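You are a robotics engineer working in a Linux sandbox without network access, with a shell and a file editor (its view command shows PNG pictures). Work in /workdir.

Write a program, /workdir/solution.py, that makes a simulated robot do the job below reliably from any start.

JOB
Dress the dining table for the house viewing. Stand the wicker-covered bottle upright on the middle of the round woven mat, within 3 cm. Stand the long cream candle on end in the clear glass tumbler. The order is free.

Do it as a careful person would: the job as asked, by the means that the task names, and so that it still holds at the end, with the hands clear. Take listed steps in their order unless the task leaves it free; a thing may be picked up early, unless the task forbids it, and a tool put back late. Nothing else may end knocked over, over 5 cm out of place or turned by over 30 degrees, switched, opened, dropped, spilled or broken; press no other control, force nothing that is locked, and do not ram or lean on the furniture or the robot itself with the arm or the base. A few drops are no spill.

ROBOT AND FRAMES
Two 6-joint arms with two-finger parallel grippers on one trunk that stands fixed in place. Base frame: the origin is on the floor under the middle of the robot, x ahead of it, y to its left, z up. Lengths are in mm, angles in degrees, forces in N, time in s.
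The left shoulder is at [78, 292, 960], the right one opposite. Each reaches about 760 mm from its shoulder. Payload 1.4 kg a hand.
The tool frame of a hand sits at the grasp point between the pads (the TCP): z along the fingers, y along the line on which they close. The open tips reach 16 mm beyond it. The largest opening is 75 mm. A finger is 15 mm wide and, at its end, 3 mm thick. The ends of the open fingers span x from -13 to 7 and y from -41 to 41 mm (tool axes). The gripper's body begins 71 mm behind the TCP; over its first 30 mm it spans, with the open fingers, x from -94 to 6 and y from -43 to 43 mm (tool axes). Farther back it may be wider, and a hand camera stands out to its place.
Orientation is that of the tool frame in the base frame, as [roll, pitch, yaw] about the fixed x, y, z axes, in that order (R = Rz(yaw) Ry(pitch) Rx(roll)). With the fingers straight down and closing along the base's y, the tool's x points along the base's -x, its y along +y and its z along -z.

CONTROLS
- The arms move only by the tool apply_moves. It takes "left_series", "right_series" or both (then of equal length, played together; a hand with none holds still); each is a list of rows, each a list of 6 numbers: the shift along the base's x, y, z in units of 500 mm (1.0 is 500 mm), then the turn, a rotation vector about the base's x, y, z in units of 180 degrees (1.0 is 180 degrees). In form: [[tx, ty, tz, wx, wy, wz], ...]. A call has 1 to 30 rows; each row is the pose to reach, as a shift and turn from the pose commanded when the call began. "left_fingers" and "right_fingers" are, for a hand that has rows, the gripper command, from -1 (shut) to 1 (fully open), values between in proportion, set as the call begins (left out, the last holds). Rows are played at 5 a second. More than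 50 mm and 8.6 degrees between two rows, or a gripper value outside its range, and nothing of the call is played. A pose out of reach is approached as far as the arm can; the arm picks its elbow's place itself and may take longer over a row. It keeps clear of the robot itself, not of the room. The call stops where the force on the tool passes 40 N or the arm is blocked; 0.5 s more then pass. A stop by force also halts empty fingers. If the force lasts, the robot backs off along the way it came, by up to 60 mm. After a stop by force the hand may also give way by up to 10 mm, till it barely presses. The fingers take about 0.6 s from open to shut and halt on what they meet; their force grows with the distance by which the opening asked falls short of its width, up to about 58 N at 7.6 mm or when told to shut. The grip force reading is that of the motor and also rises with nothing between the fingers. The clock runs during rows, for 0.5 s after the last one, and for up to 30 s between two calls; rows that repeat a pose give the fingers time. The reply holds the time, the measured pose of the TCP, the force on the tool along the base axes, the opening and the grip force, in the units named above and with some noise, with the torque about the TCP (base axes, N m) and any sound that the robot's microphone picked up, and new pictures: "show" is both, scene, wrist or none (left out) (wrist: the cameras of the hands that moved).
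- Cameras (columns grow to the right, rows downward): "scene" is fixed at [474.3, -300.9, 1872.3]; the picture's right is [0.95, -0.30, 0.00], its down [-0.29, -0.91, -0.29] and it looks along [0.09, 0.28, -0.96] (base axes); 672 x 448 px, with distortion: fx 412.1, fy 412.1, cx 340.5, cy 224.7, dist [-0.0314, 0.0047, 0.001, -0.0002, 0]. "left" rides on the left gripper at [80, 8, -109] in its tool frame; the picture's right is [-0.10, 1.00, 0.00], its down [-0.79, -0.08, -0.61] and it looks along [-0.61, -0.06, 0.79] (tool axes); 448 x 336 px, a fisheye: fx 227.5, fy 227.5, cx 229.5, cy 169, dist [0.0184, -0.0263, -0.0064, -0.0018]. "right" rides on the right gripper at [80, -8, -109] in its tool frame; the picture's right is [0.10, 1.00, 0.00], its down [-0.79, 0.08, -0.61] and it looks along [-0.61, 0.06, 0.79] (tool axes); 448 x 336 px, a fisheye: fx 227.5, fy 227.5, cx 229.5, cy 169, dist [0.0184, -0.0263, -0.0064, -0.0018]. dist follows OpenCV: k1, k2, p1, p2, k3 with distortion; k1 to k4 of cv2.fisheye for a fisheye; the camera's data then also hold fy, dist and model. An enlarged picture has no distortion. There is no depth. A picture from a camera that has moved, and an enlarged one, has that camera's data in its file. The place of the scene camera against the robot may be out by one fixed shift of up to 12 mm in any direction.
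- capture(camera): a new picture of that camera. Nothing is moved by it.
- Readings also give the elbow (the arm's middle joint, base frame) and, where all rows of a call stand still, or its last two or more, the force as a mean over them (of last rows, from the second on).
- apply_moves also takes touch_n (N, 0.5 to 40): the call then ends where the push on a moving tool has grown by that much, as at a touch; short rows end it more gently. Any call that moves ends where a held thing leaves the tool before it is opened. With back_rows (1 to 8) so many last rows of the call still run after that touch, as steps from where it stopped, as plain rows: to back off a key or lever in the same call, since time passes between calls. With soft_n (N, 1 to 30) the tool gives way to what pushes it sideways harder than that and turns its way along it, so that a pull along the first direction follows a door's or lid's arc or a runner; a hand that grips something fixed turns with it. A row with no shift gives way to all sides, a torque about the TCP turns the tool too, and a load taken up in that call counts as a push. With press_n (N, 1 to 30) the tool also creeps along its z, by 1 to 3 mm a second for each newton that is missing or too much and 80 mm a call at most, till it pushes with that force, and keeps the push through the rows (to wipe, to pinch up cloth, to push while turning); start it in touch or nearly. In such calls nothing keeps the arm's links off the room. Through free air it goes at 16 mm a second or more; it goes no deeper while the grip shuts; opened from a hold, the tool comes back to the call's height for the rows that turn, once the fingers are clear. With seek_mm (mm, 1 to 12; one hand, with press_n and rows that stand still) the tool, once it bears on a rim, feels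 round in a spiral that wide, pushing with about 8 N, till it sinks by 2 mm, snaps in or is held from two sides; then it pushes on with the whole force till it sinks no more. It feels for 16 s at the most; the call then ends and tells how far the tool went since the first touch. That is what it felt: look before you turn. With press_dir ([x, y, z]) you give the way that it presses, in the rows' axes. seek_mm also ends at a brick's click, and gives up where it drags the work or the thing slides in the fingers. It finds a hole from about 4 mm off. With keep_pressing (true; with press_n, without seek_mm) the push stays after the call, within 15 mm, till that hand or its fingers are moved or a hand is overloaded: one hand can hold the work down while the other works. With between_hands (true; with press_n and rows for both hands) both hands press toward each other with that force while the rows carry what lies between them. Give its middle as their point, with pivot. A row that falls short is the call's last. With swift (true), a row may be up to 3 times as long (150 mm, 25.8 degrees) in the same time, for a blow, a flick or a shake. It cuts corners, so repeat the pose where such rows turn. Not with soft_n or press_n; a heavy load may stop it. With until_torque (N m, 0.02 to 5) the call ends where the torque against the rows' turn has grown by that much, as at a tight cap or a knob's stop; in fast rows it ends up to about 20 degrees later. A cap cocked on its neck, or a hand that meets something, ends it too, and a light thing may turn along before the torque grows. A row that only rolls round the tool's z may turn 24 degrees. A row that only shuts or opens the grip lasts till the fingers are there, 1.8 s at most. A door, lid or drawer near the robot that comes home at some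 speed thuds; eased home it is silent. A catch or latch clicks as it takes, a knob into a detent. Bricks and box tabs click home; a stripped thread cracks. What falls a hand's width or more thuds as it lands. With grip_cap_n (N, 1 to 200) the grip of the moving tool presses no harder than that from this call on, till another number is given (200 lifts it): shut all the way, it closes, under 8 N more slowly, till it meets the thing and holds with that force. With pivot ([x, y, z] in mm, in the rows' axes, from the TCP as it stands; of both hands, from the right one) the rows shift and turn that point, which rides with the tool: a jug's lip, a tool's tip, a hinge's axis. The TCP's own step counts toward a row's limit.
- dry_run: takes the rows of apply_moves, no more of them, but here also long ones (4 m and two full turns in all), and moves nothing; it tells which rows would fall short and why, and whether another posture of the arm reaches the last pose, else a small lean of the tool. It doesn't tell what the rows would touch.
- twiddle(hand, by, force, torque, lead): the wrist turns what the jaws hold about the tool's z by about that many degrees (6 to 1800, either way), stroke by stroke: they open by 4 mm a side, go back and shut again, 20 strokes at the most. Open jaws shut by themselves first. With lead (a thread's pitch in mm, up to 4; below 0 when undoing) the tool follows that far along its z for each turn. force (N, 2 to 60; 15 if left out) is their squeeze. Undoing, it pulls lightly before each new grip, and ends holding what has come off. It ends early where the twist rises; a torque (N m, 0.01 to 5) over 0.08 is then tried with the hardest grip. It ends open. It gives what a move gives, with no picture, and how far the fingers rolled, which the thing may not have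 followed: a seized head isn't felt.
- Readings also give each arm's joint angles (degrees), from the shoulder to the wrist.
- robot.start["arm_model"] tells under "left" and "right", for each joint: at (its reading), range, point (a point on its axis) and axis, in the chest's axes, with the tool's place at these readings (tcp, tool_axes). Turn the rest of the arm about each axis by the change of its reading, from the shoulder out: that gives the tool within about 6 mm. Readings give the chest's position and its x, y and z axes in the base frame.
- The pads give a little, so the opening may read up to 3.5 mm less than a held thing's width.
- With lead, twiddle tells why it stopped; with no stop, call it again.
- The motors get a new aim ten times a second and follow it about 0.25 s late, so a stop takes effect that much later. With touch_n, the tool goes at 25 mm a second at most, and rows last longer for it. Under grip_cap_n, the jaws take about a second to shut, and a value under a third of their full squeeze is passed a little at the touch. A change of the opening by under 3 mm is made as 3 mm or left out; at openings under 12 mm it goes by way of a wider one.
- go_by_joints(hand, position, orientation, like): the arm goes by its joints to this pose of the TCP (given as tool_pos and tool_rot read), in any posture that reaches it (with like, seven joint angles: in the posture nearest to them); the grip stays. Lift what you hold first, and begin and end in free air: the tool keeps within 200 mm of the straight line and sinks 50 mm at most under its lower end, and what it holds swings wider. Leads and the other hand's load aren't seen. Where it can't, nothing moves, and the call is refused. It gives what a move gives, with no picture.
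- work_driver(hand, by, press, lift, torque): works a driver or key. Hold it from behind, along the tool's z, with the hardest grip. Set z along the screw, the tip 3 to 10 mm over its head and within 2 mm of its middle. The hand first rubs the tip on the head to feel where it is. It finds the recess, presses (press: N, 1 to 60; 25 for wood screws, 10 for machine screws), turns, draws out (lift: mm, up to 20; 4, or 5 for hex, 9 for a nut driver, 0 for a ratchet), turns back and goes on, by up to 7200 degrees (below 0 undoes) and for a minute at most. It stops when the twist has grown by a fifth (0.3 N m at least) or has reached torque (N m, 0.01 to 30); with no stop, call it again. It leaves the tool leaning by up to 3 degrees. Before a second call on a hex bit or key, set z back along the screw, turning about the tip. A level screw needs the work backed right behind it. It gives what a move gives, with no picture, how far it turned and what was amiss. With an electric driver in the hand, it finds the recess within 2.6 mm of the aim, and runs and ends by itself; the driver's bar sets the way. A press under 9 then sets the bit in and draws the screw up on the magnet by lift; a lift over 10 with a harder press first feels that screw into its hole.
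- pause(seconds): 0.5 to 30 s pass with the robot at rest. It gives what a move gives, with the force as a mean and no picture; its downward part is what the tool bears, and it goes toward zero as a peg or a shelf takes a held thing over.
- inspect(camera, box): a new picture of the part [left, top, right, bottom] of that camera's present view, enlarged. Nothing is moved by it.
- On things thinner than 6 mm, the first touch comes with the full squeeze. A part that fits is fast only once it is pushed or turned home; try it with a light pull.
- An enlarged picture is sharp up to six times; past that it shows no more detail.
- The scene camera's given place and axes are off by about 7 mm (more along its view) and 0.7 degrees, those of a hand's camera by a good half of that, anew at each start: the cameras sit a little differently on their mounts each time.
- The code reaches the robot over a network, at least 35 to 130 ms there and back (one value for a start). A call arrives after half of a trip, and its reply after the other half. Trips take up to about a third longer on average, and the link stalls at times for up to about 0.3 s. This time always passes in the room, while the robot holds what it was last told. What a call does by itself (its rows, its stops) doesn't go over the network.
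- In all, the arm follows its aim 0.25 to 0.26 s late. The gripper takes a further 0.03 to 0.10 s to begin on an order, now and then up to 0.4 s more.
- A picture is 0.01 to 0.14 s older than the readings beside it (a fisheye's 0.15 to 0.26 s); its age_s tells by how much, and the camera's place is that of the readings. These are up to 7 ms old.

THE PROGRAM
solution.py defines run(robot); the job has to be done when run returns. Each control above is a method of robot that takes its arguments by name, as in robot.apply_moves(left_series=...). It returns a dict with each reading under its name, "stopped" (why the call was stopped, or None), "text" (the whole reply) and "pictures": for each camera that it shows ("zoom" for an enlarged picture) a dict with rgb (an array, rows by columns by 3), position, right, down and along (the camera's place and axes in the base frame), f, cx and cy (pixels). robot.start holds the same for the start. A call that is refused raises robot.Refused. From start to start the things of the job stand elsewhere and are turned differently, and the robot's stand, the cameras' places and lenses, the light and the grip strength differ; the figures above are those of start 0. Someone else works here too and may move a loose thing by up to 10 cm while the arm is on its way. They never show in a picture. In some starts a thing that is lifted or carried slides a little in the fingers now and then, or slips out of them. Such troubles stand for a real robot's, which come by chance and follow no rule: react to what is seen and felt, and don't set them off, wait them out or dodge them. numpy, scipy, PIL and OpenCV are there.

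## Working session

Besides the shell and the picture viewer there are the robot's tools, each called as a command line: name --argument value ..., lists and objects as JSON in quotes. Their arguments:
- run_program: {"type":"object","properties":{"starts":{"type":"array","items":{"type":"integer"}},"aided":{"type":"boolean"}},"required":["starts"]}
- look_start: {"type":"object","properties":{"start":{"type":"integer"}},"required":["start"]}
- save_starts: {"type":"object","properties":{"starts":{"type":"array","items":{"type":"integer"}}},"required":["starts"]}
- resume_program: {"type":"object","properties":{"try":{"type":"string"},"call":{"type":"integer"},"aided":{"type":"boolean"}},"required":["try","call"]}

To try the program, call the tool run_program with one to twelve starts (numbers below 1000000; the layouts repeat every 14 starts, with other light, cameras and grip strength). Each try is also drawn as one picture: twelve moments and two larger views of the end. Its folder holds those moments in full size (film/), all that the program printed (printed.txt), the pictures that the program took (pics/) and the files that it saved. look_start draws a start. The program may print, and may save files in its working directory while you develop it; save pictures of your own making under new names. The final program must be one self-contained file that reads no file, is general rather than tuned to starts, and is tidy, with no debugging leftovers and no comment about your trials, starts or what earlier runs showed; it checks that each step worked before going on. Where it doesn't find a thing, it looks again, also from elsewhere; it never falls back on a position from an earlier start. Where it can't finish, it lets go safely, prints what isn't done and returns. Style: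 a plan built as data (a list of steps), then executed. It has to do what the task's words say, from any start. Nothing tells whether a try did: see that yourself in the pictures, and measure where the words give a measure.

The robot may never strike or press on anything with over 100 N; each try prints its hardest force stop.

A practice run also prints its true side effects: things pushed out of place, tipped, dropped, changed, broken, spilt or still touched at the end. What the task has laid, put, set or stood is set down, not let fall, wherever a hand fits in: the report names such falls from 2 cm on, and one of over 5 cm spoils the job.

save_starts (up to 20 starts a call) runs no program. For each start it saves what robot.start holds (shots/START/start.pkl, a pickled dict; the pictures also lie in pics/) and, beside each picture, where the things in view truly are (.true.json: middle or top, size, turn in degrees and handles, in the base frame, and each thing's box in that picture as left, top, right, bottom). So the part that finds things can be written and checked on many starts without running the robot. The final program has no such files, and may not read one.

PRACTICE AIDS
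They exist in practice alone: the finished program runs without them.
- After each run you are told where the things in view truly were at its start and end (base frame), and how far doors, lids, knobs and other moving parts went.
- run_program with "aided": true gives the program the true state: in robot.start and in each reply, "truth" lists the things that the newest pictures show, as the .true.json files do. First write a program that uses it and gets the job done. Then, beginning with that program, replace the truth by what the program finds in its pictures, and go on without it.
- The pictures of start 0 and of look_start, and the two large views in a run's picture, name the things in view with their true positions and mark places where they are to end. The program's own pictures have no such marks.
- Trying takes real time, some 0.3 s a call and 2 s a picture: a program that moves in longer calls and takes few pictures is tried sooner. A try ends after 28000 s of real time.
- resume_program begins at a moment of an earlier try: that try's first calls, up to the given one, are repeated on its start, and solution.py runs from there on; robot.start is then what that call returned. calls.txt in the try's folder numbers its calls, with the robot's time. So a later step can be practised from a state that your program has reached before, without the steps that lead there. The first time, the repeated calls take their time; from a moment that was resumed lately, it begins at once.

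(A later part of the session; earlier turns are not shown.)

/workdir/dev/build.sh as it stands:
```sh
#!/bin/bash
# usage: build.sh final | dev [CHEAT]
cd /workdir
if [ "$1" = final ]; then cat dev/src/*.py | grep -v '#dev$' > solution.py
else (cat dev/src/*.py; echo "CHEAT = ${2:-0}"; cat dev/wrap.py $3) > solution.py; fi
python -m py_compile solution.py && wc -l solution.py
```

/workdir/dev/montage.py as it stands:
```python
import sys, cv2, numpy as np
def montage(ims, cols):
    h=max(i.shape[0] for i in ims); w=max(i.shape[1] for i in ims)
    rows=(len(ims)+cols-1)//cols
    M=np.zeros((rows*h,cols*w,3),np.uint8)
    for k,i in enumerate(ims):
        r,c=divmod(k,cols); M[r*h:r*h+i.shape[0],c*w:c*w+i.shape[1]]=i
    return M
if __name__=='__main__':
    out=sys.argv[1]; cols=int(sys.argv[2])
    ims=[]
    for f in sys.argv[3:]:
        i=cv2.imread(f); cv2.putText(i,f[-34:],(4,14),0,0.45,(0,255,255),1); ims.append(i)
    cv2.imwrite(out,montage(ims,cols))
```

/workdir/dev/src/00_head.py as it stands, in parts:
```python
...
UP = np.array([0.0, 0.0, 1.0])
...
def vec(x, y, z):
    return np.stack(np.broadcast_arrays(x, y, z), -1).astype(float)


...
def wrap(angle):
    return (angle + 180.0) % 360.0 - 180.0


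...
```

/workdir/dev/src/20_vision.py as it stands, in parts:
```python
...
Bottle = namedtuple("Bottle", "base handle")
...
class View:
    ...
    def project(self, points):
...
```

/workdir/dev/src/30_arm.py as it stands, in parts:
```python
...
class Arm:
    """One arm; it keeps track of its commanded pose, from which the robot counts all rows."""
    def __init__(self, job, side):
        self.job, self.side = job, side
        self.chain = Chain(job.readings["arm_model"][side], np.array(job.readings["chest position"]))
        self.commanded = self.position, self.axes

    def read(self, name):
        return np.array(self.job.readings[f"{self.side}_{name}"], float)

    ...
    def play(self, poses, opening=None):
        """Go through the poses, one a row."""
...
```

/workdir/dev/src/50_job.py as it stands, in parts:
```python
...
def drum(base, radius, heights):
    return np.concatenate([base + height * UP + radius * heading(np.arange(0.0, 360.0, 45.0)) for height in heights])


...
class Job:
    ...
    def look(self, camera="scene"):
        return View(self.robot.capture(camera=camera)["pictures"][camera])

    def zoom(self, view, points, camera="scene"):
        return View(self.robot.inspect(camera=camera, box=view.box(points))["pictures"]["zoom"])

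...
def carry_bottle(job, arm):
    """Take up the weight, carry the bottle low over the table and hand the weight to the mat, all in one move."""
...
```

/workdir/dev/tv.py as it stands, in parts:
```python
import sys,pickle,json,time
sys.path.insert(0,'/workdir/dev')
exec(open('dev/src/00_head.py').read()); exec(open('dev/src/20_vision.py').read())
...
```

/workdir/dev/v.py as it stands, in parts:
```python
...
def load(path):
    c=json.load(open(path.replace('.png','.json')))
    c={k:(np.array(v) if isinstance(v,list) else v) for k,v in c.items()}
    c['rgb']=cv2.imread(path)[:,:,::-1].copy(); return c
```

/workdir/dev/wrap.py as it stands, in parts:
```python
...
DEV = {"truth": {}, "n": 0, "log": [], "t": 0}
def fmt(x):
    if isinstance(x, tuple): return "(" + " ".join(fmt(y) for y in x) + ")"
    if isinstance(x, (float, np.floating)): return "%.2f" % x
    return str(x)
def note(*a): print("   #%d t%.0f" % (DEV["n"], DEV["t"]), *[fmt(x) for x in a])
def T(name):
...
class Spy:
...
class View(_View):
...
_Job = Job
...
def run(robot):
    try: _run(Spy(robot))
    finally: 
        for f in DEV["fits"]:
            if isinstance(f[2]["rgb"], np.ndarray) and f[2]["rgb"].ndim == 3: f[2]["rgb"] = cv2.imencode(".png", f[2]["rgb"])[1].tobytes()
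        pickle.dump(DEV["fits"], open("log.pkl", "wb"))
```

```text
   #113 t118       TRUE candle [595.0, 456.0, 883.0] -72.00 91 [762.0, 1004.0]
   #114 t118 rim [-0.   0.2  0. ] 0.64
   #114 t118 held candle [-6.6 -0.   0. ] [-0.3  1. ] 1.00
let go of the candle
   #119 t128       TRUE candle [591.0, 457.0, 882.0] -130.00 92 [761.0, 1003.0]
   #119 t128 spot mat [596.8  20.1 762. ] 0.66
   #120 t128 spot bottle ([ 534.2 -363.7  750. ] 3.00) 0.84
   #121 t128 spot tumbler [616.6 464.3 842. ] 0.91
   #122 t128 bottle off by [ -62.6 -383.8   -0. ]
reach for the bottle
   #124 t131 neck [ 524.9 -379.   987.2] [ 8.3 -1.7] 0.51
   #126 t134 neck [ 538.3 -381.2  993. ] [-7.2  0.5] 0.80
   #129 t137 neck [ 538.3 -380.8  993.5] [-7.   0.5] 0.81
   #131 t140 at neck [ 0.7  0.2 -0.6]
grip the bottle's neck
set the bottle on the mat
let go of the bottle
   #137 t157       TRUE demi [584.0, -4.0, 895.0] 119.00 0 [762.0, 1028.0]
   #137 t157 spot mat [596.7  19.4 762. ] 0.66
   #138 t157 spot bottle ([598.9   4.  750. ] 39.00) 0.85
   #139 t157 spot tumbler [616.7 464.7 842. ] 0.91
   #140 t157 bottle off by [  2.3 -15.6   0. ]
reach for the bottle
   #142 t162 neck [ 583.5   -3.7 1000.3] [6.5 3.1] 0.54
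   #144 t165 neck [ 595.9    3.  1005.5] [-5.8 -4.7] 0.72
   #147 t168 neck [ 596.2    1.5 1005.5] [-5.4 -5.2] 0.77
   #148 t170 at neck [-0.9  0.2  0.8]
grip the bottle's neck
set the bottle on the mat
let go of the bottle
   #154 t188       TRUE demi [573.0, 5.0, 895.0] 120.00 0 [762.0, 1028.0]
   #154 t188 spot mat [595.5  19.8 762. ] 0.65
   #155 t188 spot bottle ([588.3  13.5 750. ] 39.00) 0.85
   #156 t188 spot tumbler [616.6 464.8 842. ] 0.91
   #157 t188 bottle off by [-7.  -6.6  0. ]
The table is dressed.

start 12: the program ran to its end; ended at 379 s after 369 calls; force stops 0; side effects: candle is still touched; picture: runs/021_start12/film.png
truly, at the start (base frame, mm): wicker demijohn middle [418.0, -350.0, 883.0], turned 98.0 degrees; round seagrass mat middle [491.0, -42.0, 759.0], turned -91.0 degrees; dinner candle middle [448.0, 293.0, 761.0], turned -3.0 degrees; tumbler middle [375.0, 449.0, 796.0], turned -81.0 degrees; green stopper middle [417.0, -350.0, 1014.0], turned 98.0 degrees; woven place mat middle [498.0, -25.0, 752.0], its own corners [[359.0, -253.0, 753.0], [636.0, -234.0, 753.0], [640.0, 196.0, 753.0], [332.0, 169.0, 753.0]], 94% lying open
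truly, at the end (base frame, mm): wicker demijohn middle [492.0, -51.0, 895.0], turned 119.0 degrees; round seagrass mat middle [492.0, -40.0, 759.0], turned -91.0 degrees; dinner candle middle [215.0, 306.0, 1065.0], turned -9.0 degrees; tumbler middle [413.0, 457.0, 796.0], turned -82.0 degrees; green stopper middle [491.0, -52.0, 1027.0], turned 119.0 degrees
257       TRUE tumbler [413.0, 457.0, 796.0] -82.00 0 [750.0, 842.0]
   #266 t257 rim [-0.3 -1.   0. ] -0.08
   #266 t257 held candle [60.7 17.9  0. ] [16.6  2.3] 1.00
trouble: the candle stands beside the tumbler
lay the candle back
   #283 t279 touch [365.  223.4 764.5]
   #288 t289       TRUE candle [370.0, 231.0, 763.0] -106.00 2 [748.0, 777.0]
   #288 t289 spot mat [490.4 -58.  762. ] 0.67
   #289 t289 spot bottle ([ 414.4 -366.3  750. ] 18.00) 0.85
   #290 t289 spot tumbler [416.2 448.3 842. ] 1.00
   #292 t289 spot candle ([403.7 337.6 760. ] [-0.3 -1.   0. ]) 0.88
   #292 t289 direct (165.00 1.00 17.00 0.00) 24.39 -12.42
reach for the candle
   #294 t295 near candle [364.2 235.4 758.6] -105.84 0.80
   #297 t299 near candle [365.8 233.  754.6] -105.57 0.80
pick the candle up
   #308 t309 touch [357.6 192.3 768.4]
hold the candle upright over the tumbler
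lower the candle into the tumbler
   #312 t319       TRUE candle [399.0, 466.0, 1022.0] -172.00 95 [900.0, 1143.0]
   #313 t319 rim [-0.2  0.1  0. ] 0.88
   #313 t319 held candle [24.4 -7.5 -0. ] [4.9 0.7] 1.00
   #316 t321       TRUE candle [412.0, 457.0, 1024.0] -172.00 99 [903.0, 1145.0]
   #317 t321 rim [-0.1  0.6  0. ] 0.81
   #317 t321 held candle [19.6  2.6 -0. ] [8.9 1.2] 1.00
   #320 t323       TRUE candle [412.0, 454.0, 1031.0] -172.00 107 [912.0, 1149.0]
   #321 t323 rim [ 0.  -0.5  0. ] 0.96
   #321 t323 held candle [35.7  7.9 -0. ] [16.6  2.3] 1.00
trouble: a pose is out of the left arm's reach
trouble: a pose is out of the left arm's reach
   #348 t348       TRUE candle [215.0, 306.0, 1064.0] -8.00 71 [946.0, 1182.0]
   #348 t348 spot mat [489.9 -57.1 762. ] 0.66
   #349 t348 spot bottle ([ 414.5 -366.3  750. ] 18.00) 0.85
   #350 t348 spot tumbler [416.2 448.4 842. ] 1.00
   #351 t348 bottle off by [ -75.4 -309.2   -0. ]
reach for the bottle
   #353 t351 neck [ 408.2 -358.8  972.7] [-0.7 -4.5] 0.57
   #355 t354 neck [ 430.5 -356.2  979.7] [-5.5 -7.2] 0.63
   #358 t358 neck [ 427.3 -354.4  978.2] [-3.3 -5.8] 0.71
   #360 t361 at neck [1.  0.4 1.1]
grip the bottle's neck
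set the bottle on the mat
let go of the bottle
   #366 t378       TRUE demi [492.0, -51.0, 895.0] 119.00 0 [762.0, 1028.0]
   #366 t378       TRUE seagrass [492.0, -40.0, 759.0] -91.00 0 [756.0, 762.0]
   #366 t378 spot mat [490.9 -54.6 762. ] 0.66
   #367 t378 spot bottle ([491.2 -63.5 750. ] 39.00) 0.85
   #368 t378 spot tumbler [416.2 448.3 842. ] 1.00
   #369 t378 bottle off by [ 0.1 -6.9  0. ]
The table is dressed.
```

```bash
cd /workdir && python - <<'E'
s=open('dev/wrap.py').read()
s=s.replace('''def note(*a): print("   #%d t%.0f" % (DEV["n"], DEV["t"]), *[fmt(x) for x in a])''','''import builtins
NOTES = []
def note(*a): NOTES.append("   #%d t%.0f " % (DEV["n"], DEV["t"]) + " ".join(fmt(x) for x in a))
def print(*a):
    line = " ".join(map(str, a)); NOTES.append(line)
    if not line.startswith(("reach", "pick", "lay the candle where", "hold", "lower", "set", "let go", "grip")): builtins.print(line[:110])''')
s=s.replace('''        pickle.dump(DEV["fits"]''','''        open("notes.txt", "w").write("\\n".join(NOTES) + "\\n")
        pickle.dump(DEV["fits"]''')
open('dev/wrap.py','w').write(s)
E
grep -n "reach for the bottle" -A14 runs/021_start55/printed.txt | head -40 | cut -c1-170; echo; grep -n "lay the candle where" -A3 runs/021_start31/printed.txt | cut -c1-150; sed -n 225,236p runs/021_start31/calls.txt | cut -c1-250
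```

```text
135:reach for the bottle
136-   #443 t431       TRUE candle [382.0, 336.0, 761.0] -24.00 0 [750.0, 772.0]
137-   #443 t431 neck [ 423.5 -338.   987.7] [7.7 3.1] 0.41
138-   #445 t434 neck [ 477.4 -307.8  976.6] [-0.5  3. ] 0.44
139-   #449 t439 neck [ 468.9 -315.6  972.4] [-0.   0.6] 0.60
140-   #451 t440 neck [ 466.1 -318.8  971.1] [1.1 0.8] 0.59
141-   #455 t446 at neck [2.6 1.  2. ]
142-grip the bottle's neck
143-set the bottle on the mat
144-   #457 t451 STOPPED stopped in row 12 (right hand): the held thing left the tool; the commanded pose is now the measured one
145-trouble: stopped in row 12 (right hand): the held thing left the tool; the commanded pose is now the measured one
146-   #464 t464       TRUE demi [456.0, -309.0, 883.0] -68.00 0 [750.0, 1016.0]
147-   #464 t464 spot mat [459.   82.1 762. ] 0.55
148-   #465 t464 spot bottle ([ 436.5 -226.4  750. ] 342.00) 0.14
149-   #466 t464 spot bottle ([251.  219.2 750. ] 246.00) 0.14

24:lay the candle where it can be taken for standing
25-   #53 t63 touch [506.2 289.1 771.2]
26-   #58 t74       TRUE candle [486.0, 249.0, 768.0] 68.00 6 [749.0, 788.0]
27-   #58 t74 spot mat [557.8  -4.6 762. ] 0.58
--
71:lay the candle where it can be taken for standing
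72-   #226 t243 STOPPED stopped in row 1 (left hand): the force on the tool passed its limit at 46 N (the readings are from after the stop); the comma
73-trouble: stopped in row 1 (left hand): the force on the tool passed its limit at 46 N (the readings are from after the stop); the commanded pose is
74-lay the candle back
225 242.2 s apply_moves
226 243.2 s apply_moves
227 244.2 s apply_moves
228 247.8 s apply_moves
229 249.4 s apply_moves
230 250.2 s apply_moves
231 251.0 s apply_moves
232 251.8 s apply_moves
233 252.7 s apply_moves
234 253.5 s apply_moves
235 254.3 s apply_moves
236 255.1 s apply_moves
```

```bash
cd /workdir && ls runs/021_start55/film runs/021_start31/film; cat > dev/lg.py <<'E'
import sys,pickle,json,time,glob
sys.path.insert(0,'/workdir/dev')
for _f in sorted(glob.glob('/workdir/dev/src/[0-4]*.py')): exec(open(_f).read())
from montage import montage
np.set_printoptions(suppress=True,linewidth=200,precision=1)
def fits(pattern,name):
    for d in sorted(glob.glob('/workdir/runs/'+pattern)):
        try: L=pickle.load(open(d+'/log.pkl','rb'))
        except Exception: continue
        for f in L:
            if f[0]==name:
                p=dict(f[2]); 
                if isinstance(p['rgb'],bytes): p['rgb']=cv2.imdecode(np.frombuffer(p['rgb'],np.uint8),1)
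                T=f[5]
                yield d.split('/')[-1]+'#%d'%f[1],View(p),f[3],f[4],(lambda n,T=T:next((t for k,t in T.items() if n in k),None)),f[6]
def overlay(v,P,centre,S,size=(400,400),label=''):
    c=v.project(centre); im=cv2.warpAffine(v.rgb[:,:,::-1].copy(),np.array([[S,0,size[0]/2-S*c[0]],[0,S,size[1]/2-S*c[1]]]),size,flags=cv2.INTER_CUBIC)
    for p in (v.project(P)-c)*S+np.array(size)/2:
        if np.isfinite(p).all() and abs(p).max()<5000: cv2.circle(im,(int(p[0]*16),int(p[1]*16)),16,(0,0,255),-1,cv2.LINE_AA,4)
    cv2.putText(im,label,(3,12),0,0.42,(0,255,255),1); return im
E
cat > dev/t.py <<'E'
exec(open('dev/lg.py').read())
ims=[]
for pat in ('021_start55','021_start10','021_start5'):
  for i,(tag,v,a,out,T,r) in enumerate(fits(pat,'fit_neck')):
    if i>3: break
    n,up=out[0]; P=np.vstack([o(v,n[None],up[None])[0][0] for o in (neck_outline,collar_outline)])
    ims.append(overlay(v,P,n,2.0,(440,400),tag+' %.2f'%out[1]))
cv2.imwrite('dev/m1.png',montage(ims,4))
E
python dev/t.py
```

```text
runs/021_start31/film:
00_0s.png
01_18s.png
02_36s.png
03_57s.png
04_79s.png
05_102s.png
06_122s.png
07_147s.png
08_180s.png
09_215s.png
10_269s.png
11_300s.png

runs/021_start55/film:
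00_0s.png
01_35s.png
02_62s.png
03_100s.png
04_150s.png
05_197s.png
06_270s.png
07_343s.png
08_375s.png
09_444s.png
10_468s.png
11_475s.png
```

View /workdir/dev/m1.png

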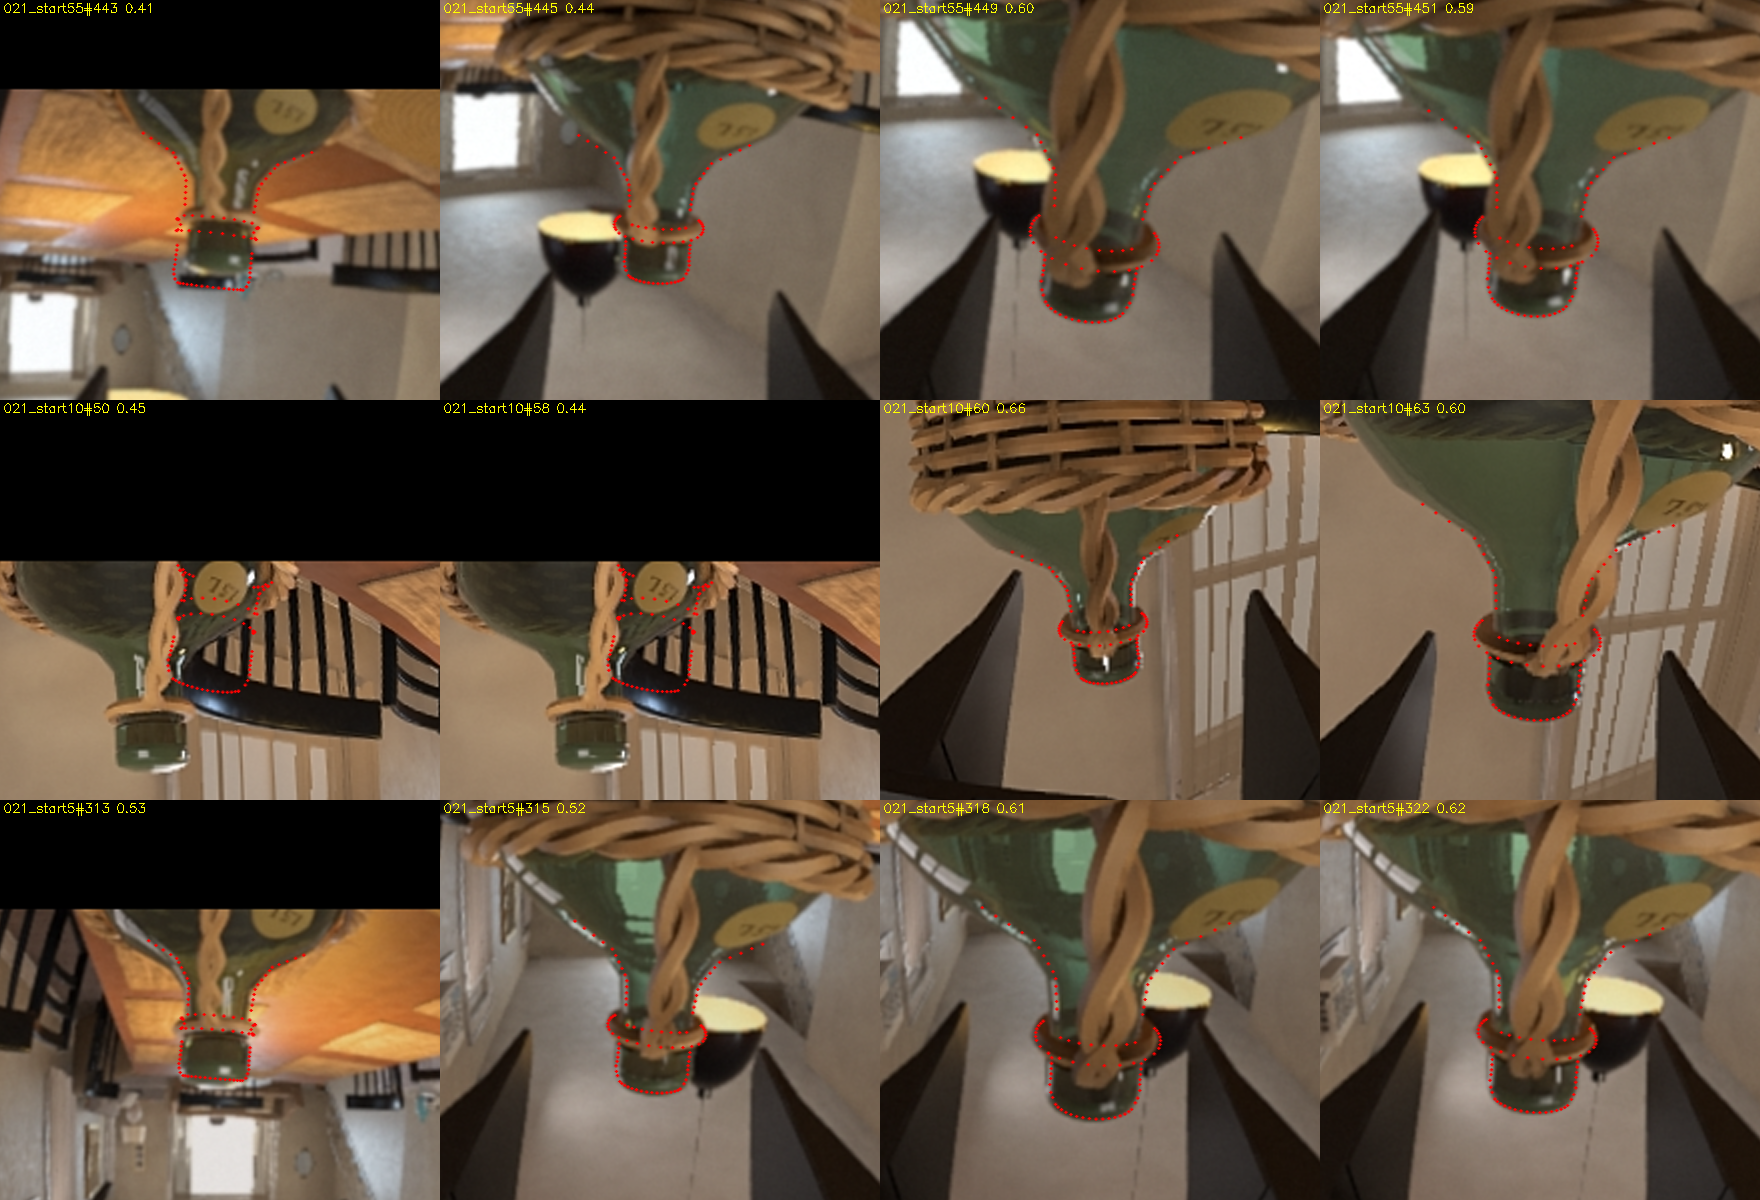

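View /workdir/runs/021_start55/film.png

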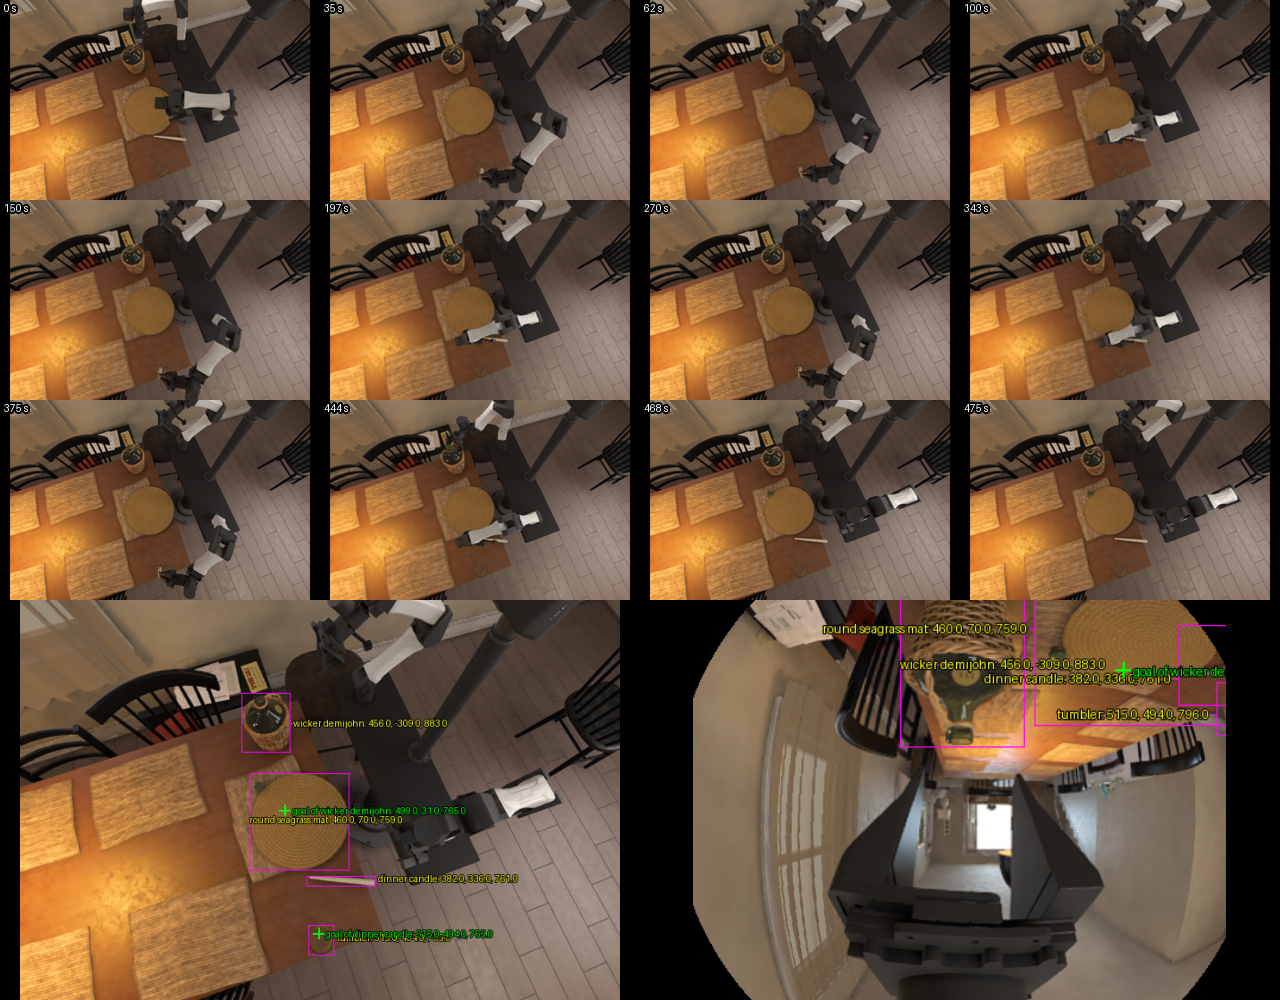

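```bash
cd /workdir && python - <<'E'
import json
d=json.load(open('shots/13/pics/000_scene.true.json')); print({k:(v if k!='things' else len(v)) for k,v in d.items()})
for t in d['things']: print(t)
E
python - <<'E'
import cv2,numpy as np,sys
sys.path.insert(0,'/workdir/dev')
from montage import montage
ims=[cv2.imread(f'/workdir/runs/021_start{s}/film.png')[600:,:640] for s in (0,2,10,7,31,12)]
cv2.imwrite('/workdir/dev/m1.png',montage(ims,3))
E
```

```text
{'time_s': 0.0, 'things': 6}
{'name': 'wicker demijohn', 'centre': [452.0, -325.0, 883.0], 'size': [170.0, 172.0, 266.0], 'yaw': -63.0, 'tilt': 0, 'foot_top_z': [750.0, 1016.0], 'box': [205, 274, 282, 350]}
{'name': 'round seagrass mat', 'centre': [460.0, 70.0, 759.0], 'size': [380.0, 380.0, 6.0], 'yaw': 179.0, 'tilt': 0, 'foot_top_z': [755.0, 763.0], 'box': [307, 170, 440, 300]}
{'name': 'dinner candle', 'centre': [386.0, 319.0, 761.0], 'size': [241.0, 21.0, 22.0], 'yaw': -25.0, 'tilt': 0, 'foot_top_z': [750.0, 772.0], 'box': [419, 146, 436, 208]}
{'name': 'tumbler', 'centre': [505.0, 493.0, 796.0], 'size': [80.0, 78.0, 92.0], 'yaw': -79.0, 'tilt': 0, 'foot_top_z': [750.0, 842.0], 'box': [484, 142, 523, 178]}
{'name': 'green stopper', 'centre': [453.0, -325.0, 1014.0], 'size': [40.0, 40.0, 28.0], 'yaw': -63.0, 'tilt': 0, 'foot_top_z': [1000.0, 1028.0], 'box': [221, 302, 240, 321]}
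{'name': 'woven place mat', 'centre': [547.0, 26.0, 752.0], 'corners': [[701.0, -183.0, 753.0], [694.0, 242.0, 753.0], [376.0, 228.0, 753.0], [402.0, -203.0, 753.0]], 'top_z': 764.0, 'own_corners': [[402.0, -203.0, 753.0], [701.0, -183.0, 753.0], [694.0, 242.0, 753.0], [376.0, 228.0, 753.0]], 'lies_open': 1.0, 'box': [283, 225, 471, 357]}
```

look_start --start 13

```text
time: 0.0
left_tool_pos: [310.3, 244.4, 1032.7]
left_tool_rot: [-179.5, 0.6, 180.0]
left_ft_force: [-0.5, 0.2, 0.6]
left_ft_torque: [-0.01, 0.0, 0.01]
left_opening: 75.0
left_gripper_force: 0.1
left_joint angles: [10.5, 6.4, 0.0, 85.7, 87.2, 89.6, 10.5]
left_elbow: [109.0, 290.9, 1221.9]
right_tool_pos: [302.7, -409.9, 984.6]
right_tool_rot: [-179.4, 0.3, 179.6]
right_ft_force: [-0.3, -0.7, -0.2]
right_ft_torque: [-0.01, 0.0, -0.01]
right_opening: 75.0
right_gripper_force: 0.0
right_joint angles: [-20.8, 7.2, 0.0, 95.8, 76.5, 90.4, -20.4]
right_elbow: [110.0, -319.1, 1221.9]
chest position: [-0.1, -0.0, 960.2]
chest axes: [[1.0, 0.0, 0.0], [0.0, 1.0, 0.0], [0.0, 0.0, 1.0]]
pictures: runs/022_start13/pics/000_scene.png, runs/022_start13/pics/000_right.png, runs/022_start13/pics/000_left.png
```

look_start --start 2

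```text
time: 0.0
left_tool_pos: [309.3, 243.2, 1032.4]
left_tool_rot: [-179.6, 0.0, 179.9]
left_ft_force: [0.1, -0.3, -1.2]
left_ft_torque: [-0.01, -0.04, -0.04]
left_opening: 75.0
left_gripper_force: 0.0
left_joint angles: [10.7, 6.8, 0.0, 85.4, 87.7, 89.6, 10.6]
left_elbow: [110.0, 289.8, 1222.0]
right_tool_pos: [306.4, -298.3, 884.4]
right_tool_rot: [179.7, 0.2, -179.5]
right_ft_force: [0.3, 0.5, 0.1]
right_ft_torque: [-0.01, 0.03, 0.04]
right_opening: 75.0
right_gripper_force: 0.1
right_joint angles: [0.3, 8.0, 0.0, 118.3, 53.6, 89.7, -0.2]
right_elbow: [117.0, -300.1, 1221.0]
chest position: [-0.0, -0.1, 959.9]
chest axes: [[1.0, 0.0, 0.0], [0.0, 1.0, 0.0], [0.0, 0.0, 1.0]]
pictures: runs/023_start2/pics/000_scene.png, runs/023_start2/pics/000_right.png, runs/023_start2/pics/000_left.png
```

look_start --start 1

```text
time: 0.0
left_tool_pos: [307.7, 245.5, 1032.9]
left_tool_rot: [-179.5, 0.1, 179.9]
left_ft_force: [-0.1, -0.1, -0.4]
left_ft_torque: [-0.04, 0.01, -0.01]
left_opening: 75.1
left_gripper_force: 0.2
left_joint angles: [10.4, 6.2, 0.0, 85.9, 87.7, 89.6, 10.2]
left_elbow: [108.1, 290.8, 1222.2]
right_tool_pos: [296.6, -423.6, 972.1]
right_tool_rot: [-179.8, -0.6, 179.4]
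right_ft_force: [-0.1, -0.8, -0.4]
right_ft_torque: [0.01, 0.02, -0.03]
right_opening: 75.1
right_gripper_force: 0.1
right_joint angles: [-23.6, 8.0, 0.0, 97.9, 74.6, 90.4, -23.0]
right_elbow: [111.7, -323.0, 1221.1]
chest position: [0.1, -0.0, 960.2]
chest axes: [[1.0, 0.0, 0.0], [0.0, 1.0, 0.0], [0.0, 0.0, 1.0]]
pictures: runs/024_start1/pics/000_scene.png, runs/024_start1/pics/000_right.png, runs/024_start1/pics/000_left.png
```

```bash
cd /workdir && python dev/montage.py dev/m1.png 3 runs/022_start13/pics/000_scene.png runs/023_start2/pics/000_scene.png runs/024_start1/pics/000_scene.png
```

```text
(no output)
```

View /workdir/dev/m1.png

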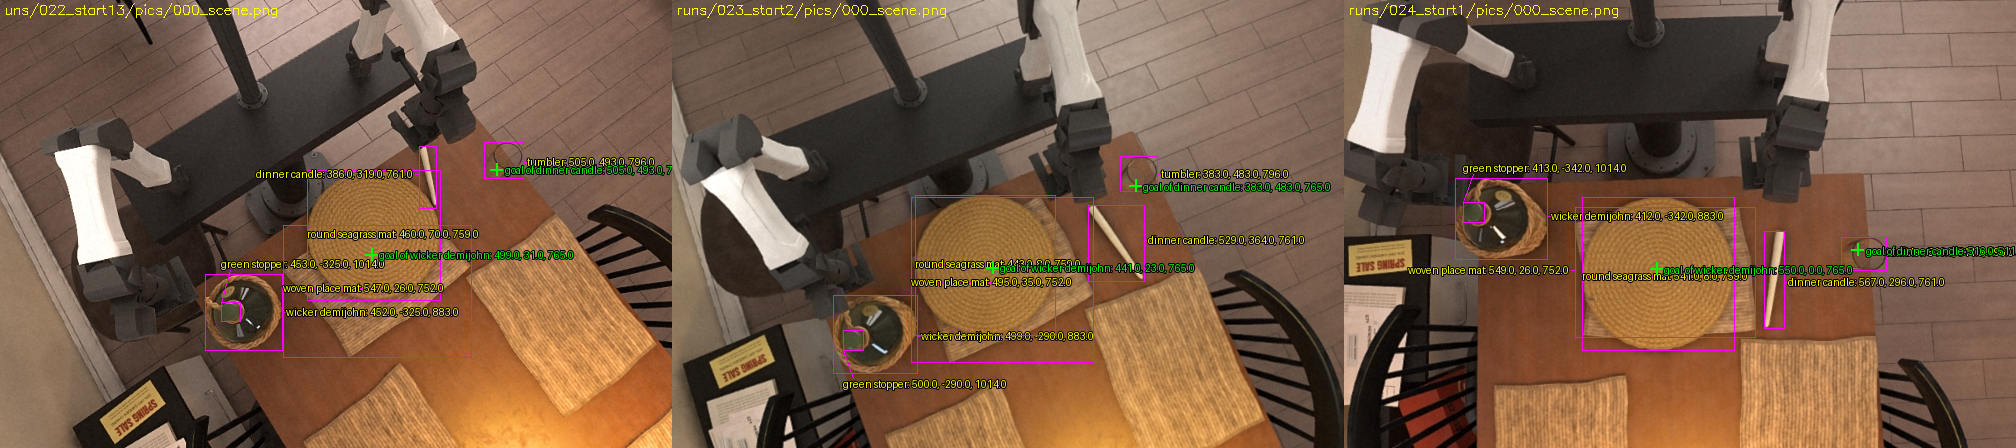

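```bash
cd /workdir && awk '$2>440 && $2<466' runs/021_start55/calls.txt; head -12 runs/021_start55/calls.txt; grep -c . runs/021_start55/calls.txt; grep -n STOPPED runs/02[01]*/printed.txt | cut -c1-170
```

```text
450 440.4 s apply_moves
451 440.5 s capture
452 443.0 s apply_moves
453 443.9 s apply_moves
454 444.9 s apply_moves
455 445.9 s apply_moves
456 447.8 s apply_moves
457 450.6 s apply_moves
458 452.4 s apply_moves
459 454.1 s apply_moves
460 456.1 s apply_moves
461 457.9 s apply_moves
462 461.2 s apply_moves
463 464.4 s apply_moves
464 464.4 s capture
465 464.7 s inspect
466 464.8 s inspect
467 464.9 s inspect
468 465.2 s inspect
469 465.3 s inspect
1 3.5 s apply_moves
2 6.0 s apply_moves
3 6.1 s capture
4 6.3 s inspect
5 6.8 s inspect
6 6.8 s inspect
7 7.6 s inspect
8 10.9 s apply_moves
9 11.0 s capture
10 12.8 s apply_moves
11 12.9 s capture
12 14.5 s apply_moves
505
runs/020_start1/printed.txt:54:   #133 t149 STOPPED stopped in row 13 (right hand): the held thing left the tool; the commanded pose is now the measured one
runs/021_start31/printed.txt:72:   #226 t243 STOPPED stopped in row 1 (left hand): the force on the tool passed its limit at 46 N (the readings are from after the stop); 
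runs/021_start55/printed.txt:144:   #457 t451 STOPPED stopped in row 12 (right hand): the held thing left the tool; the commanded pose is now the measured one
```

```bash
cd /workdir && python - <<'E'
import pickle
st=pickle.load(open('shots/55/start.pkl','rb'))
open('dev/model.py','w').write('MODEL = '+repr(st['arm_model'])+'\n')
E
cat > dev/e10.py <<'E'
def run(robot):
    spy=Spy(robot); job=_Job.__new__(_Job); job.robot=spy; job.readings=dict(robot.start,arm_model=MODEL)
    arm=Arm(job,'right'); job.places=dict(bottle=Bottle(vec(452,-325,750),0),mat=vec(460,70,762))
    say=lambda tag:builtins.print(tag,job.readings['time'],arm.position,arm.opening,job.readings['right_gripper_force'],job.readings['right_ft_force'],[ (T(n)['centre'],T(n)['tilt']) for n in ('demi','stopper') if T(n)])
    spy.capture(camera='scene'); say('start')
    try: carry_bottle(job,arm)
    except Trouble as t: builtins.print(job.readings['text'])
    spy.capture(camera='right'); v=job.look(); job.zoom(v,drum(vec(452,-325,750),150,(0,380))); say('after')
    spy.pause(seconds=1); spy.capture(camera='scene'); say('later')
E
cat dev/model.py dev/e10.py > dev/_x.py; dev/build.sh dev 1 dev/_x.py
```

```text
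1266 solution.py
```

resume_program --try "runs/021_start55" --call 456 --aided true

```text
start 55: the program ran to its end; ended at 456 s after 7 calls; force stops 0; side effects: demijohn/cap came off; demijohn is still touched; demijohn/cap is still touched; picture: runs/025_start55/film.png
truly, at the start (base frame, mm): wicker demijohn middle [452.0, -325.0, 883.0], turned -63.0 degrees; round seagrass mat middle [460.0, 70.0, 759.0], turned 179.0 degrees; dinner candle middle [386.0, 319.0, 761.0], turned -25.0 degrees; tumbler middle [505.0, 493.0, 796.0], turned -79.0 degrees; green stopper middle [453.0, -325.0, 1014.0], turned -63.0 degrees; woven place mat middle [547.0, 26.0, 752.0], its own corners [[402.0, -203.0, 753.0], [701.0, -183.0, 753.0], [694.0, 242.0, 753.0], [376.0, 228.0, 753.0]], 100% lying open
truly, at the end (base frame, mm): wicker demijohn middle [449.0, 74.0, 895.0], turned -48.0 degrees; round seagrass mat middle [460.0, 70.0, 759.0], turned 179.0 degrees; dinner candle middle [382.0, 336.0, 761.0], turned -24.0 degrees; tumbler middle [515.0, 494.0, 796.0], turned -79.0 degrees; green stopper middle [451.0, 73.0, 1030.0], turned -57.0 degrees; woven place mat middle [547.0, 26.0, 752.0], its own corners [[402.0, -203.0, 753.0], [701.0, -183.0, 753.0], [694.0, 242.0, 753.0], [376.0, 228.0, 753.0]], 100% lying open
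start 447.8 [ 469.7 -319.7  973.3] 37.6 59.8 [0.2, 0.4, -0.2] [([452.0, -326.0, 883.0], 0), ([453.0, -326.0, 1015.0], 0)]
after 454.5 [473.4  78.2 989.4] 37.0 57.3 [0.7, 2.4, 2.8] [([448.0, 74.0, 895.0], 1), ([451.0, 73.0, 1030.0], 7)]
later 454.5 [473.4  78.2 989.4] 37.0 57.3 [0.7, 2.4, 2.8] [([449.0, 74.0, 895.0], 1), ([451.0, 73.0, 1030.0], 7)]
```

```bash
cd /workdir && ls runs/025_start55/pics runs/025_start55/film; cat runs/025_start55/printed.txt | cut -c1-200; python - <<'E'
import cv2,glob,sys
sys.path.insert(0,'dev')
from montage import montage
fs=sorted(glob.glob('runs/025_start55/pics/*right.png'))[-1:]+sorted(glob.glob('runs/025_start55/pics/*zoom.png'))[-1:]
ims=[cv2.resize(cv2.imread(f),None,fx=2,fy=2,interpolation=cv2.INTER_CUBIC) for f in fs]
cv2.imwrite('dev/m1.png',montage(ims,2))
E
```

```text
runs/025_start55/film:
00_0s.png
01_24s.png
02_49s.png
03_81s.png
04_106s.png
05_133s.png
06_167s.png
07_208s.png
08_260s.png
09_357s.png
10_443s.png
11_456s.png

runs/025_start55/pics:
502_scene.json
502_scene.png
504_right.json
504_right.png
505_scene.json
505_scene.png
506_zoom.json
506_zoom.png
508_scene.json
508_scene.png
start 447.8 [ 469.7 -319.7  973.3] 37.6 59.8 [0.2, 0.4, -0.2] [([452.0, -326.0, 883.0], 0), ([453.0, -326.0, 1015.0], 0)]
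after 454.5 [473.4  78.2 989.4] 37.0 57.3 [0.7, 2.4, 2.8] [([448.0, 74.0, 895.0], 1), ([451.0, 73.0, 1030.0], 7)]
later 454.5 [473.4  78.2 989.4] 37.0 57.3 [0.7, 2.4, 2.8] [([449.0, 74.0, 895.0], 1), ([451.0, 73.0, 1030.0], 7)]
```

View /workdir/dev/m1.png

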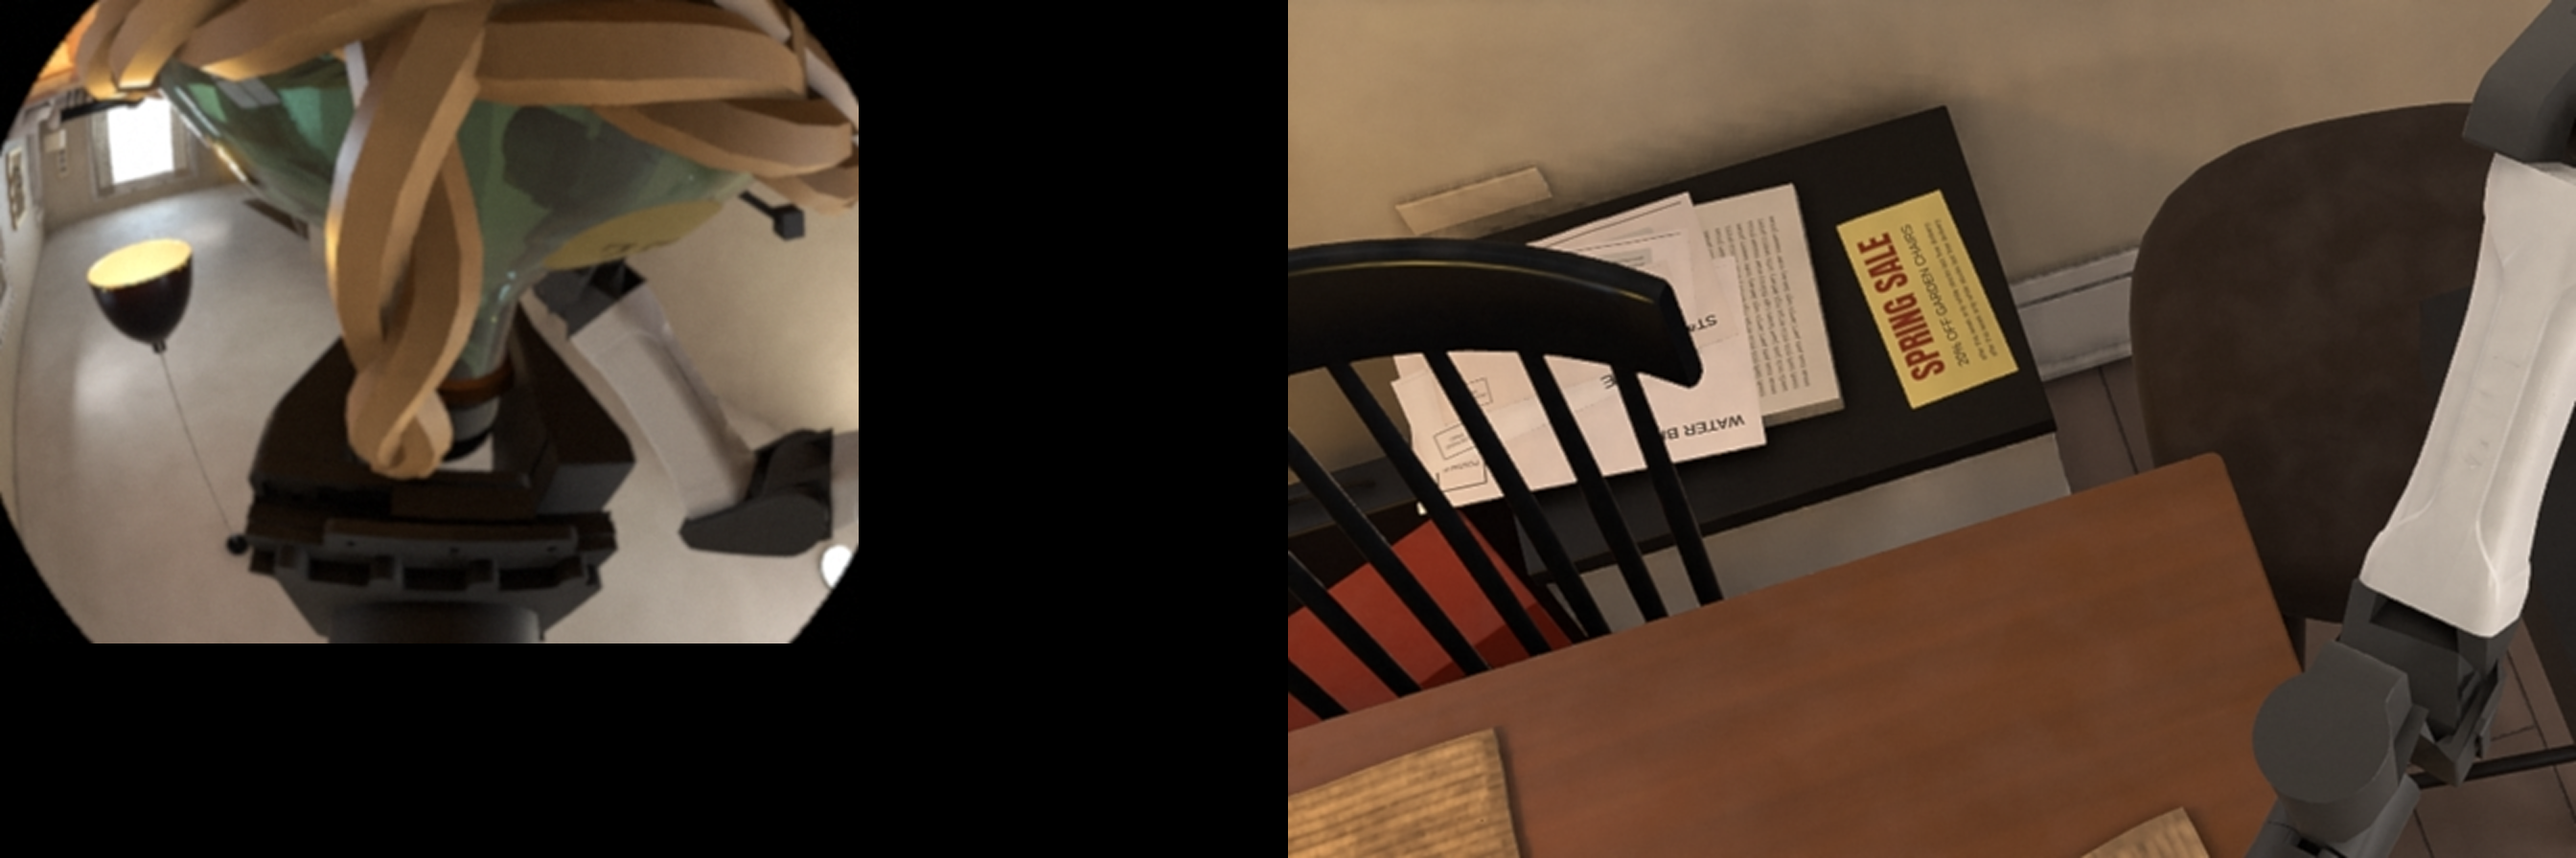

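```bash
cd /workdir && sed -n 204,228p runs/021_start31/calls.txt | tr '\n' ';'; python - <<'E'
import pickle
st=pickle.load(open('shots/31/start.pkl','rb'))
open('dev/model.py','w').write('MODEL = '+repr(st['arm_model'])+'\n')
E
cat > dev/e10.py <<'E'
def run(robot):
    spy=Spy(robot); job=_Job.__new__(_Job); job.robot=spy; job.readings=dict(robot.start,arm_model=MODEL)
    arm=Arm(job,'left')
    say=lambda tag:builtins.print(tag,arm.position,job.readings['left_ft_force'],[ (T(n)['centre'],T(n)['foot_top_z']) for n in ('candle','seagrass') if T(n)])
    spy.capture(camera='scene'); say('start')
    for i in range(9):
        try: arm.play([(arm.commanded[0]-4*UP,arm.commanded[1])])
        except Trouble as t: builtins.print(t); break
        spy.capture(camera='scene'); say(i)
    spy.capture(camera='left'); v=job.look(); job.zoom(v,drum(vec(541,8,750),200,(0,))); say('after')
E
cat dev/model.py dev/e10.py > dev/_x.py; dev/build.sh dev 1 dev/_x.py
```

```text
204 219.7 s apply_moves;205 220.5 s apply_moves;206 221.5 s apply_moves;207 223.3 s apply_moves;208 225.3 s apply_moves;209 228.5 s apply_moves;210 230.1 s apply_moves;211 230.9 s apply_moves;212 231.7 s apply_moves;213 232.5 s apply_moves;214 233.3 s apply_moves;215 234.2 s apply_moves;216 235.0 s apply_moves;217 235.8 s apply_moves;218 236.6 s apply_moves;219 237.4 s apply_moves;220 238.2 s apply_moves;221 239.0 s apply_moves;222 239.8 s apply_moves;223 240.6 s apply_moves;224 241.4 s apply_moves;225 242.2 s apply_moves;226 243.2 s apply_moves;227 244.2 s apply_moves;228 247.8 s apply_moves;1267 solution.py
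```

resume_program --try "runs/021_start31" --call 219 --aided true

```text
start 31: the program ran to its end; ended at 246 s after 21 calls; force stops 1, the hardest at 50 N; side effects: round mat is still touched; candle is still touched; picture: runs/026_start31/film.png
truly, at the start (base frame, mm): wicker demijohn middle [451.0, -340.0, 883.0], turned 44.0 degrees; round seagrass mat middle [541.0, 8.0, 759.0], turned -91.0 degrees; dinner candle middle [565.0, 324.0, 761.0], turned 14.0 degrees; tumbler middle [496.0, 496.0, 796.0], turned 169.0 degrees; green stopper middle [450.0, -339.0, 1014.0], turned 44.0 degrees; padded stool middle [115.0, -575.0, 331.0], turned -98.0 degrees; woven place mat middle [549.0, 26.0, 752.0], its own corners [[409.0, -202.0, 753.0], [690.0, -183.0, 753.0], [691.0, 246.0, 753.0], [382.0, 218.0, 753.0]], 93% lying open
truly, at the end (base frame, mm): wicker demijohn middle [451.0, -340.0, 883.0], turned 44.0 degrees; round seagrass mat middle [563.0, -17.0, 766.0], turned -93.0 degrees; dinner candle middle [474.0, 31.0, 782.0], turned 70.0 degrees; tumbler middle [502.0, 499.0, 796.0], turned 167.0 degrees; woven place mat middle [555.0, -1.0, 754.0], its own corners [[415.0, -218.0, 753.0], [559.0, -154.0, 753.0], [714.0, 204.0, 753.0], [403.0, 203.0, 753.0]], 88% lying open; green stopper middle [450.0, -339.0, 1014.0], turned 44.0 degrees
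start [465.9  18.4 789.5] [0.6, -0.6, 2.0] [([472.0, 29.0, 785.0], [757.0, 812.0]), ([541.0, 9.0, 759.0], [756.0, 762.0])]
0 [466.5  19.1 787.3] [-0.5, -1.2, 3.4] [([473.0, 29.0, 783.0], [757.0, 809.0]), ([542.0, 9.0, 759.0], [756.0, 762.0])]
1 [467.   19.6 785.2] [-3.1, 1.4, 3.8] [([473.0, 30.0, 781.0], [757.0, 805.0]), ([542.0, 10.0, 759.0], [756.0, 762.0])]
2 [467.1  19.3 783.6] [-0.7, -0.7, 4.1] [([473.0, 30.0, 780.0], [757.0, 803.0]), ([542.0, 10.0, 759.0], [755.0, 763.0])]
3 [468.   19.7 781.6] [-2.5, 1.9, 5.6] [([474.0, 30.0, 778.0], [758.0, 799.0]), ([543.0, 10.0, 759.0], [756.0, 762.0])]
4 [468.1  19.9 780.5] [-3.0, 2.5, 4.9] [([474.0, 30.0, 778.0], [757.0, 798.0]), ([543.0, 10.0, 759.0], [754.0, 764.0])]
5 [467.9  19.5 779.2] [-5.7, 5.9, 7.2] [([474.0, 30.0, 777.0], [757.0, 797.0]), ([543.0, 10.0, 759.0], [753.0, 765.0])]
6 [468.3  19.7 778.9] [-6.2, 4.8, 7.7] [([475.0, 30.0, 776.0], [757.0, 796.0]), ([543.0, 10.0, 759.0], [751.0, 766.0])]
7 [468.7  19.6 778.5] [-3.6, 2.0, 8.9] [([475.0, 30.0, 776.0], [757.0, 796.0]), ([544.0, 10.0, 759.0], [751.0, 767.0])]
stopped in row 1 (left hand): the force on the tool passed its limit at 50 N (the readings are from after the stop); the commanded pose is now the measured one
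after [468.5  21.2 785.5] [-1.0, 0.1, 0.9] [([474.0, 31.0, 782.0], [767.0, 798.0]), ([563.0, -17.0, 766.0], [753.0, 778.0])]
```

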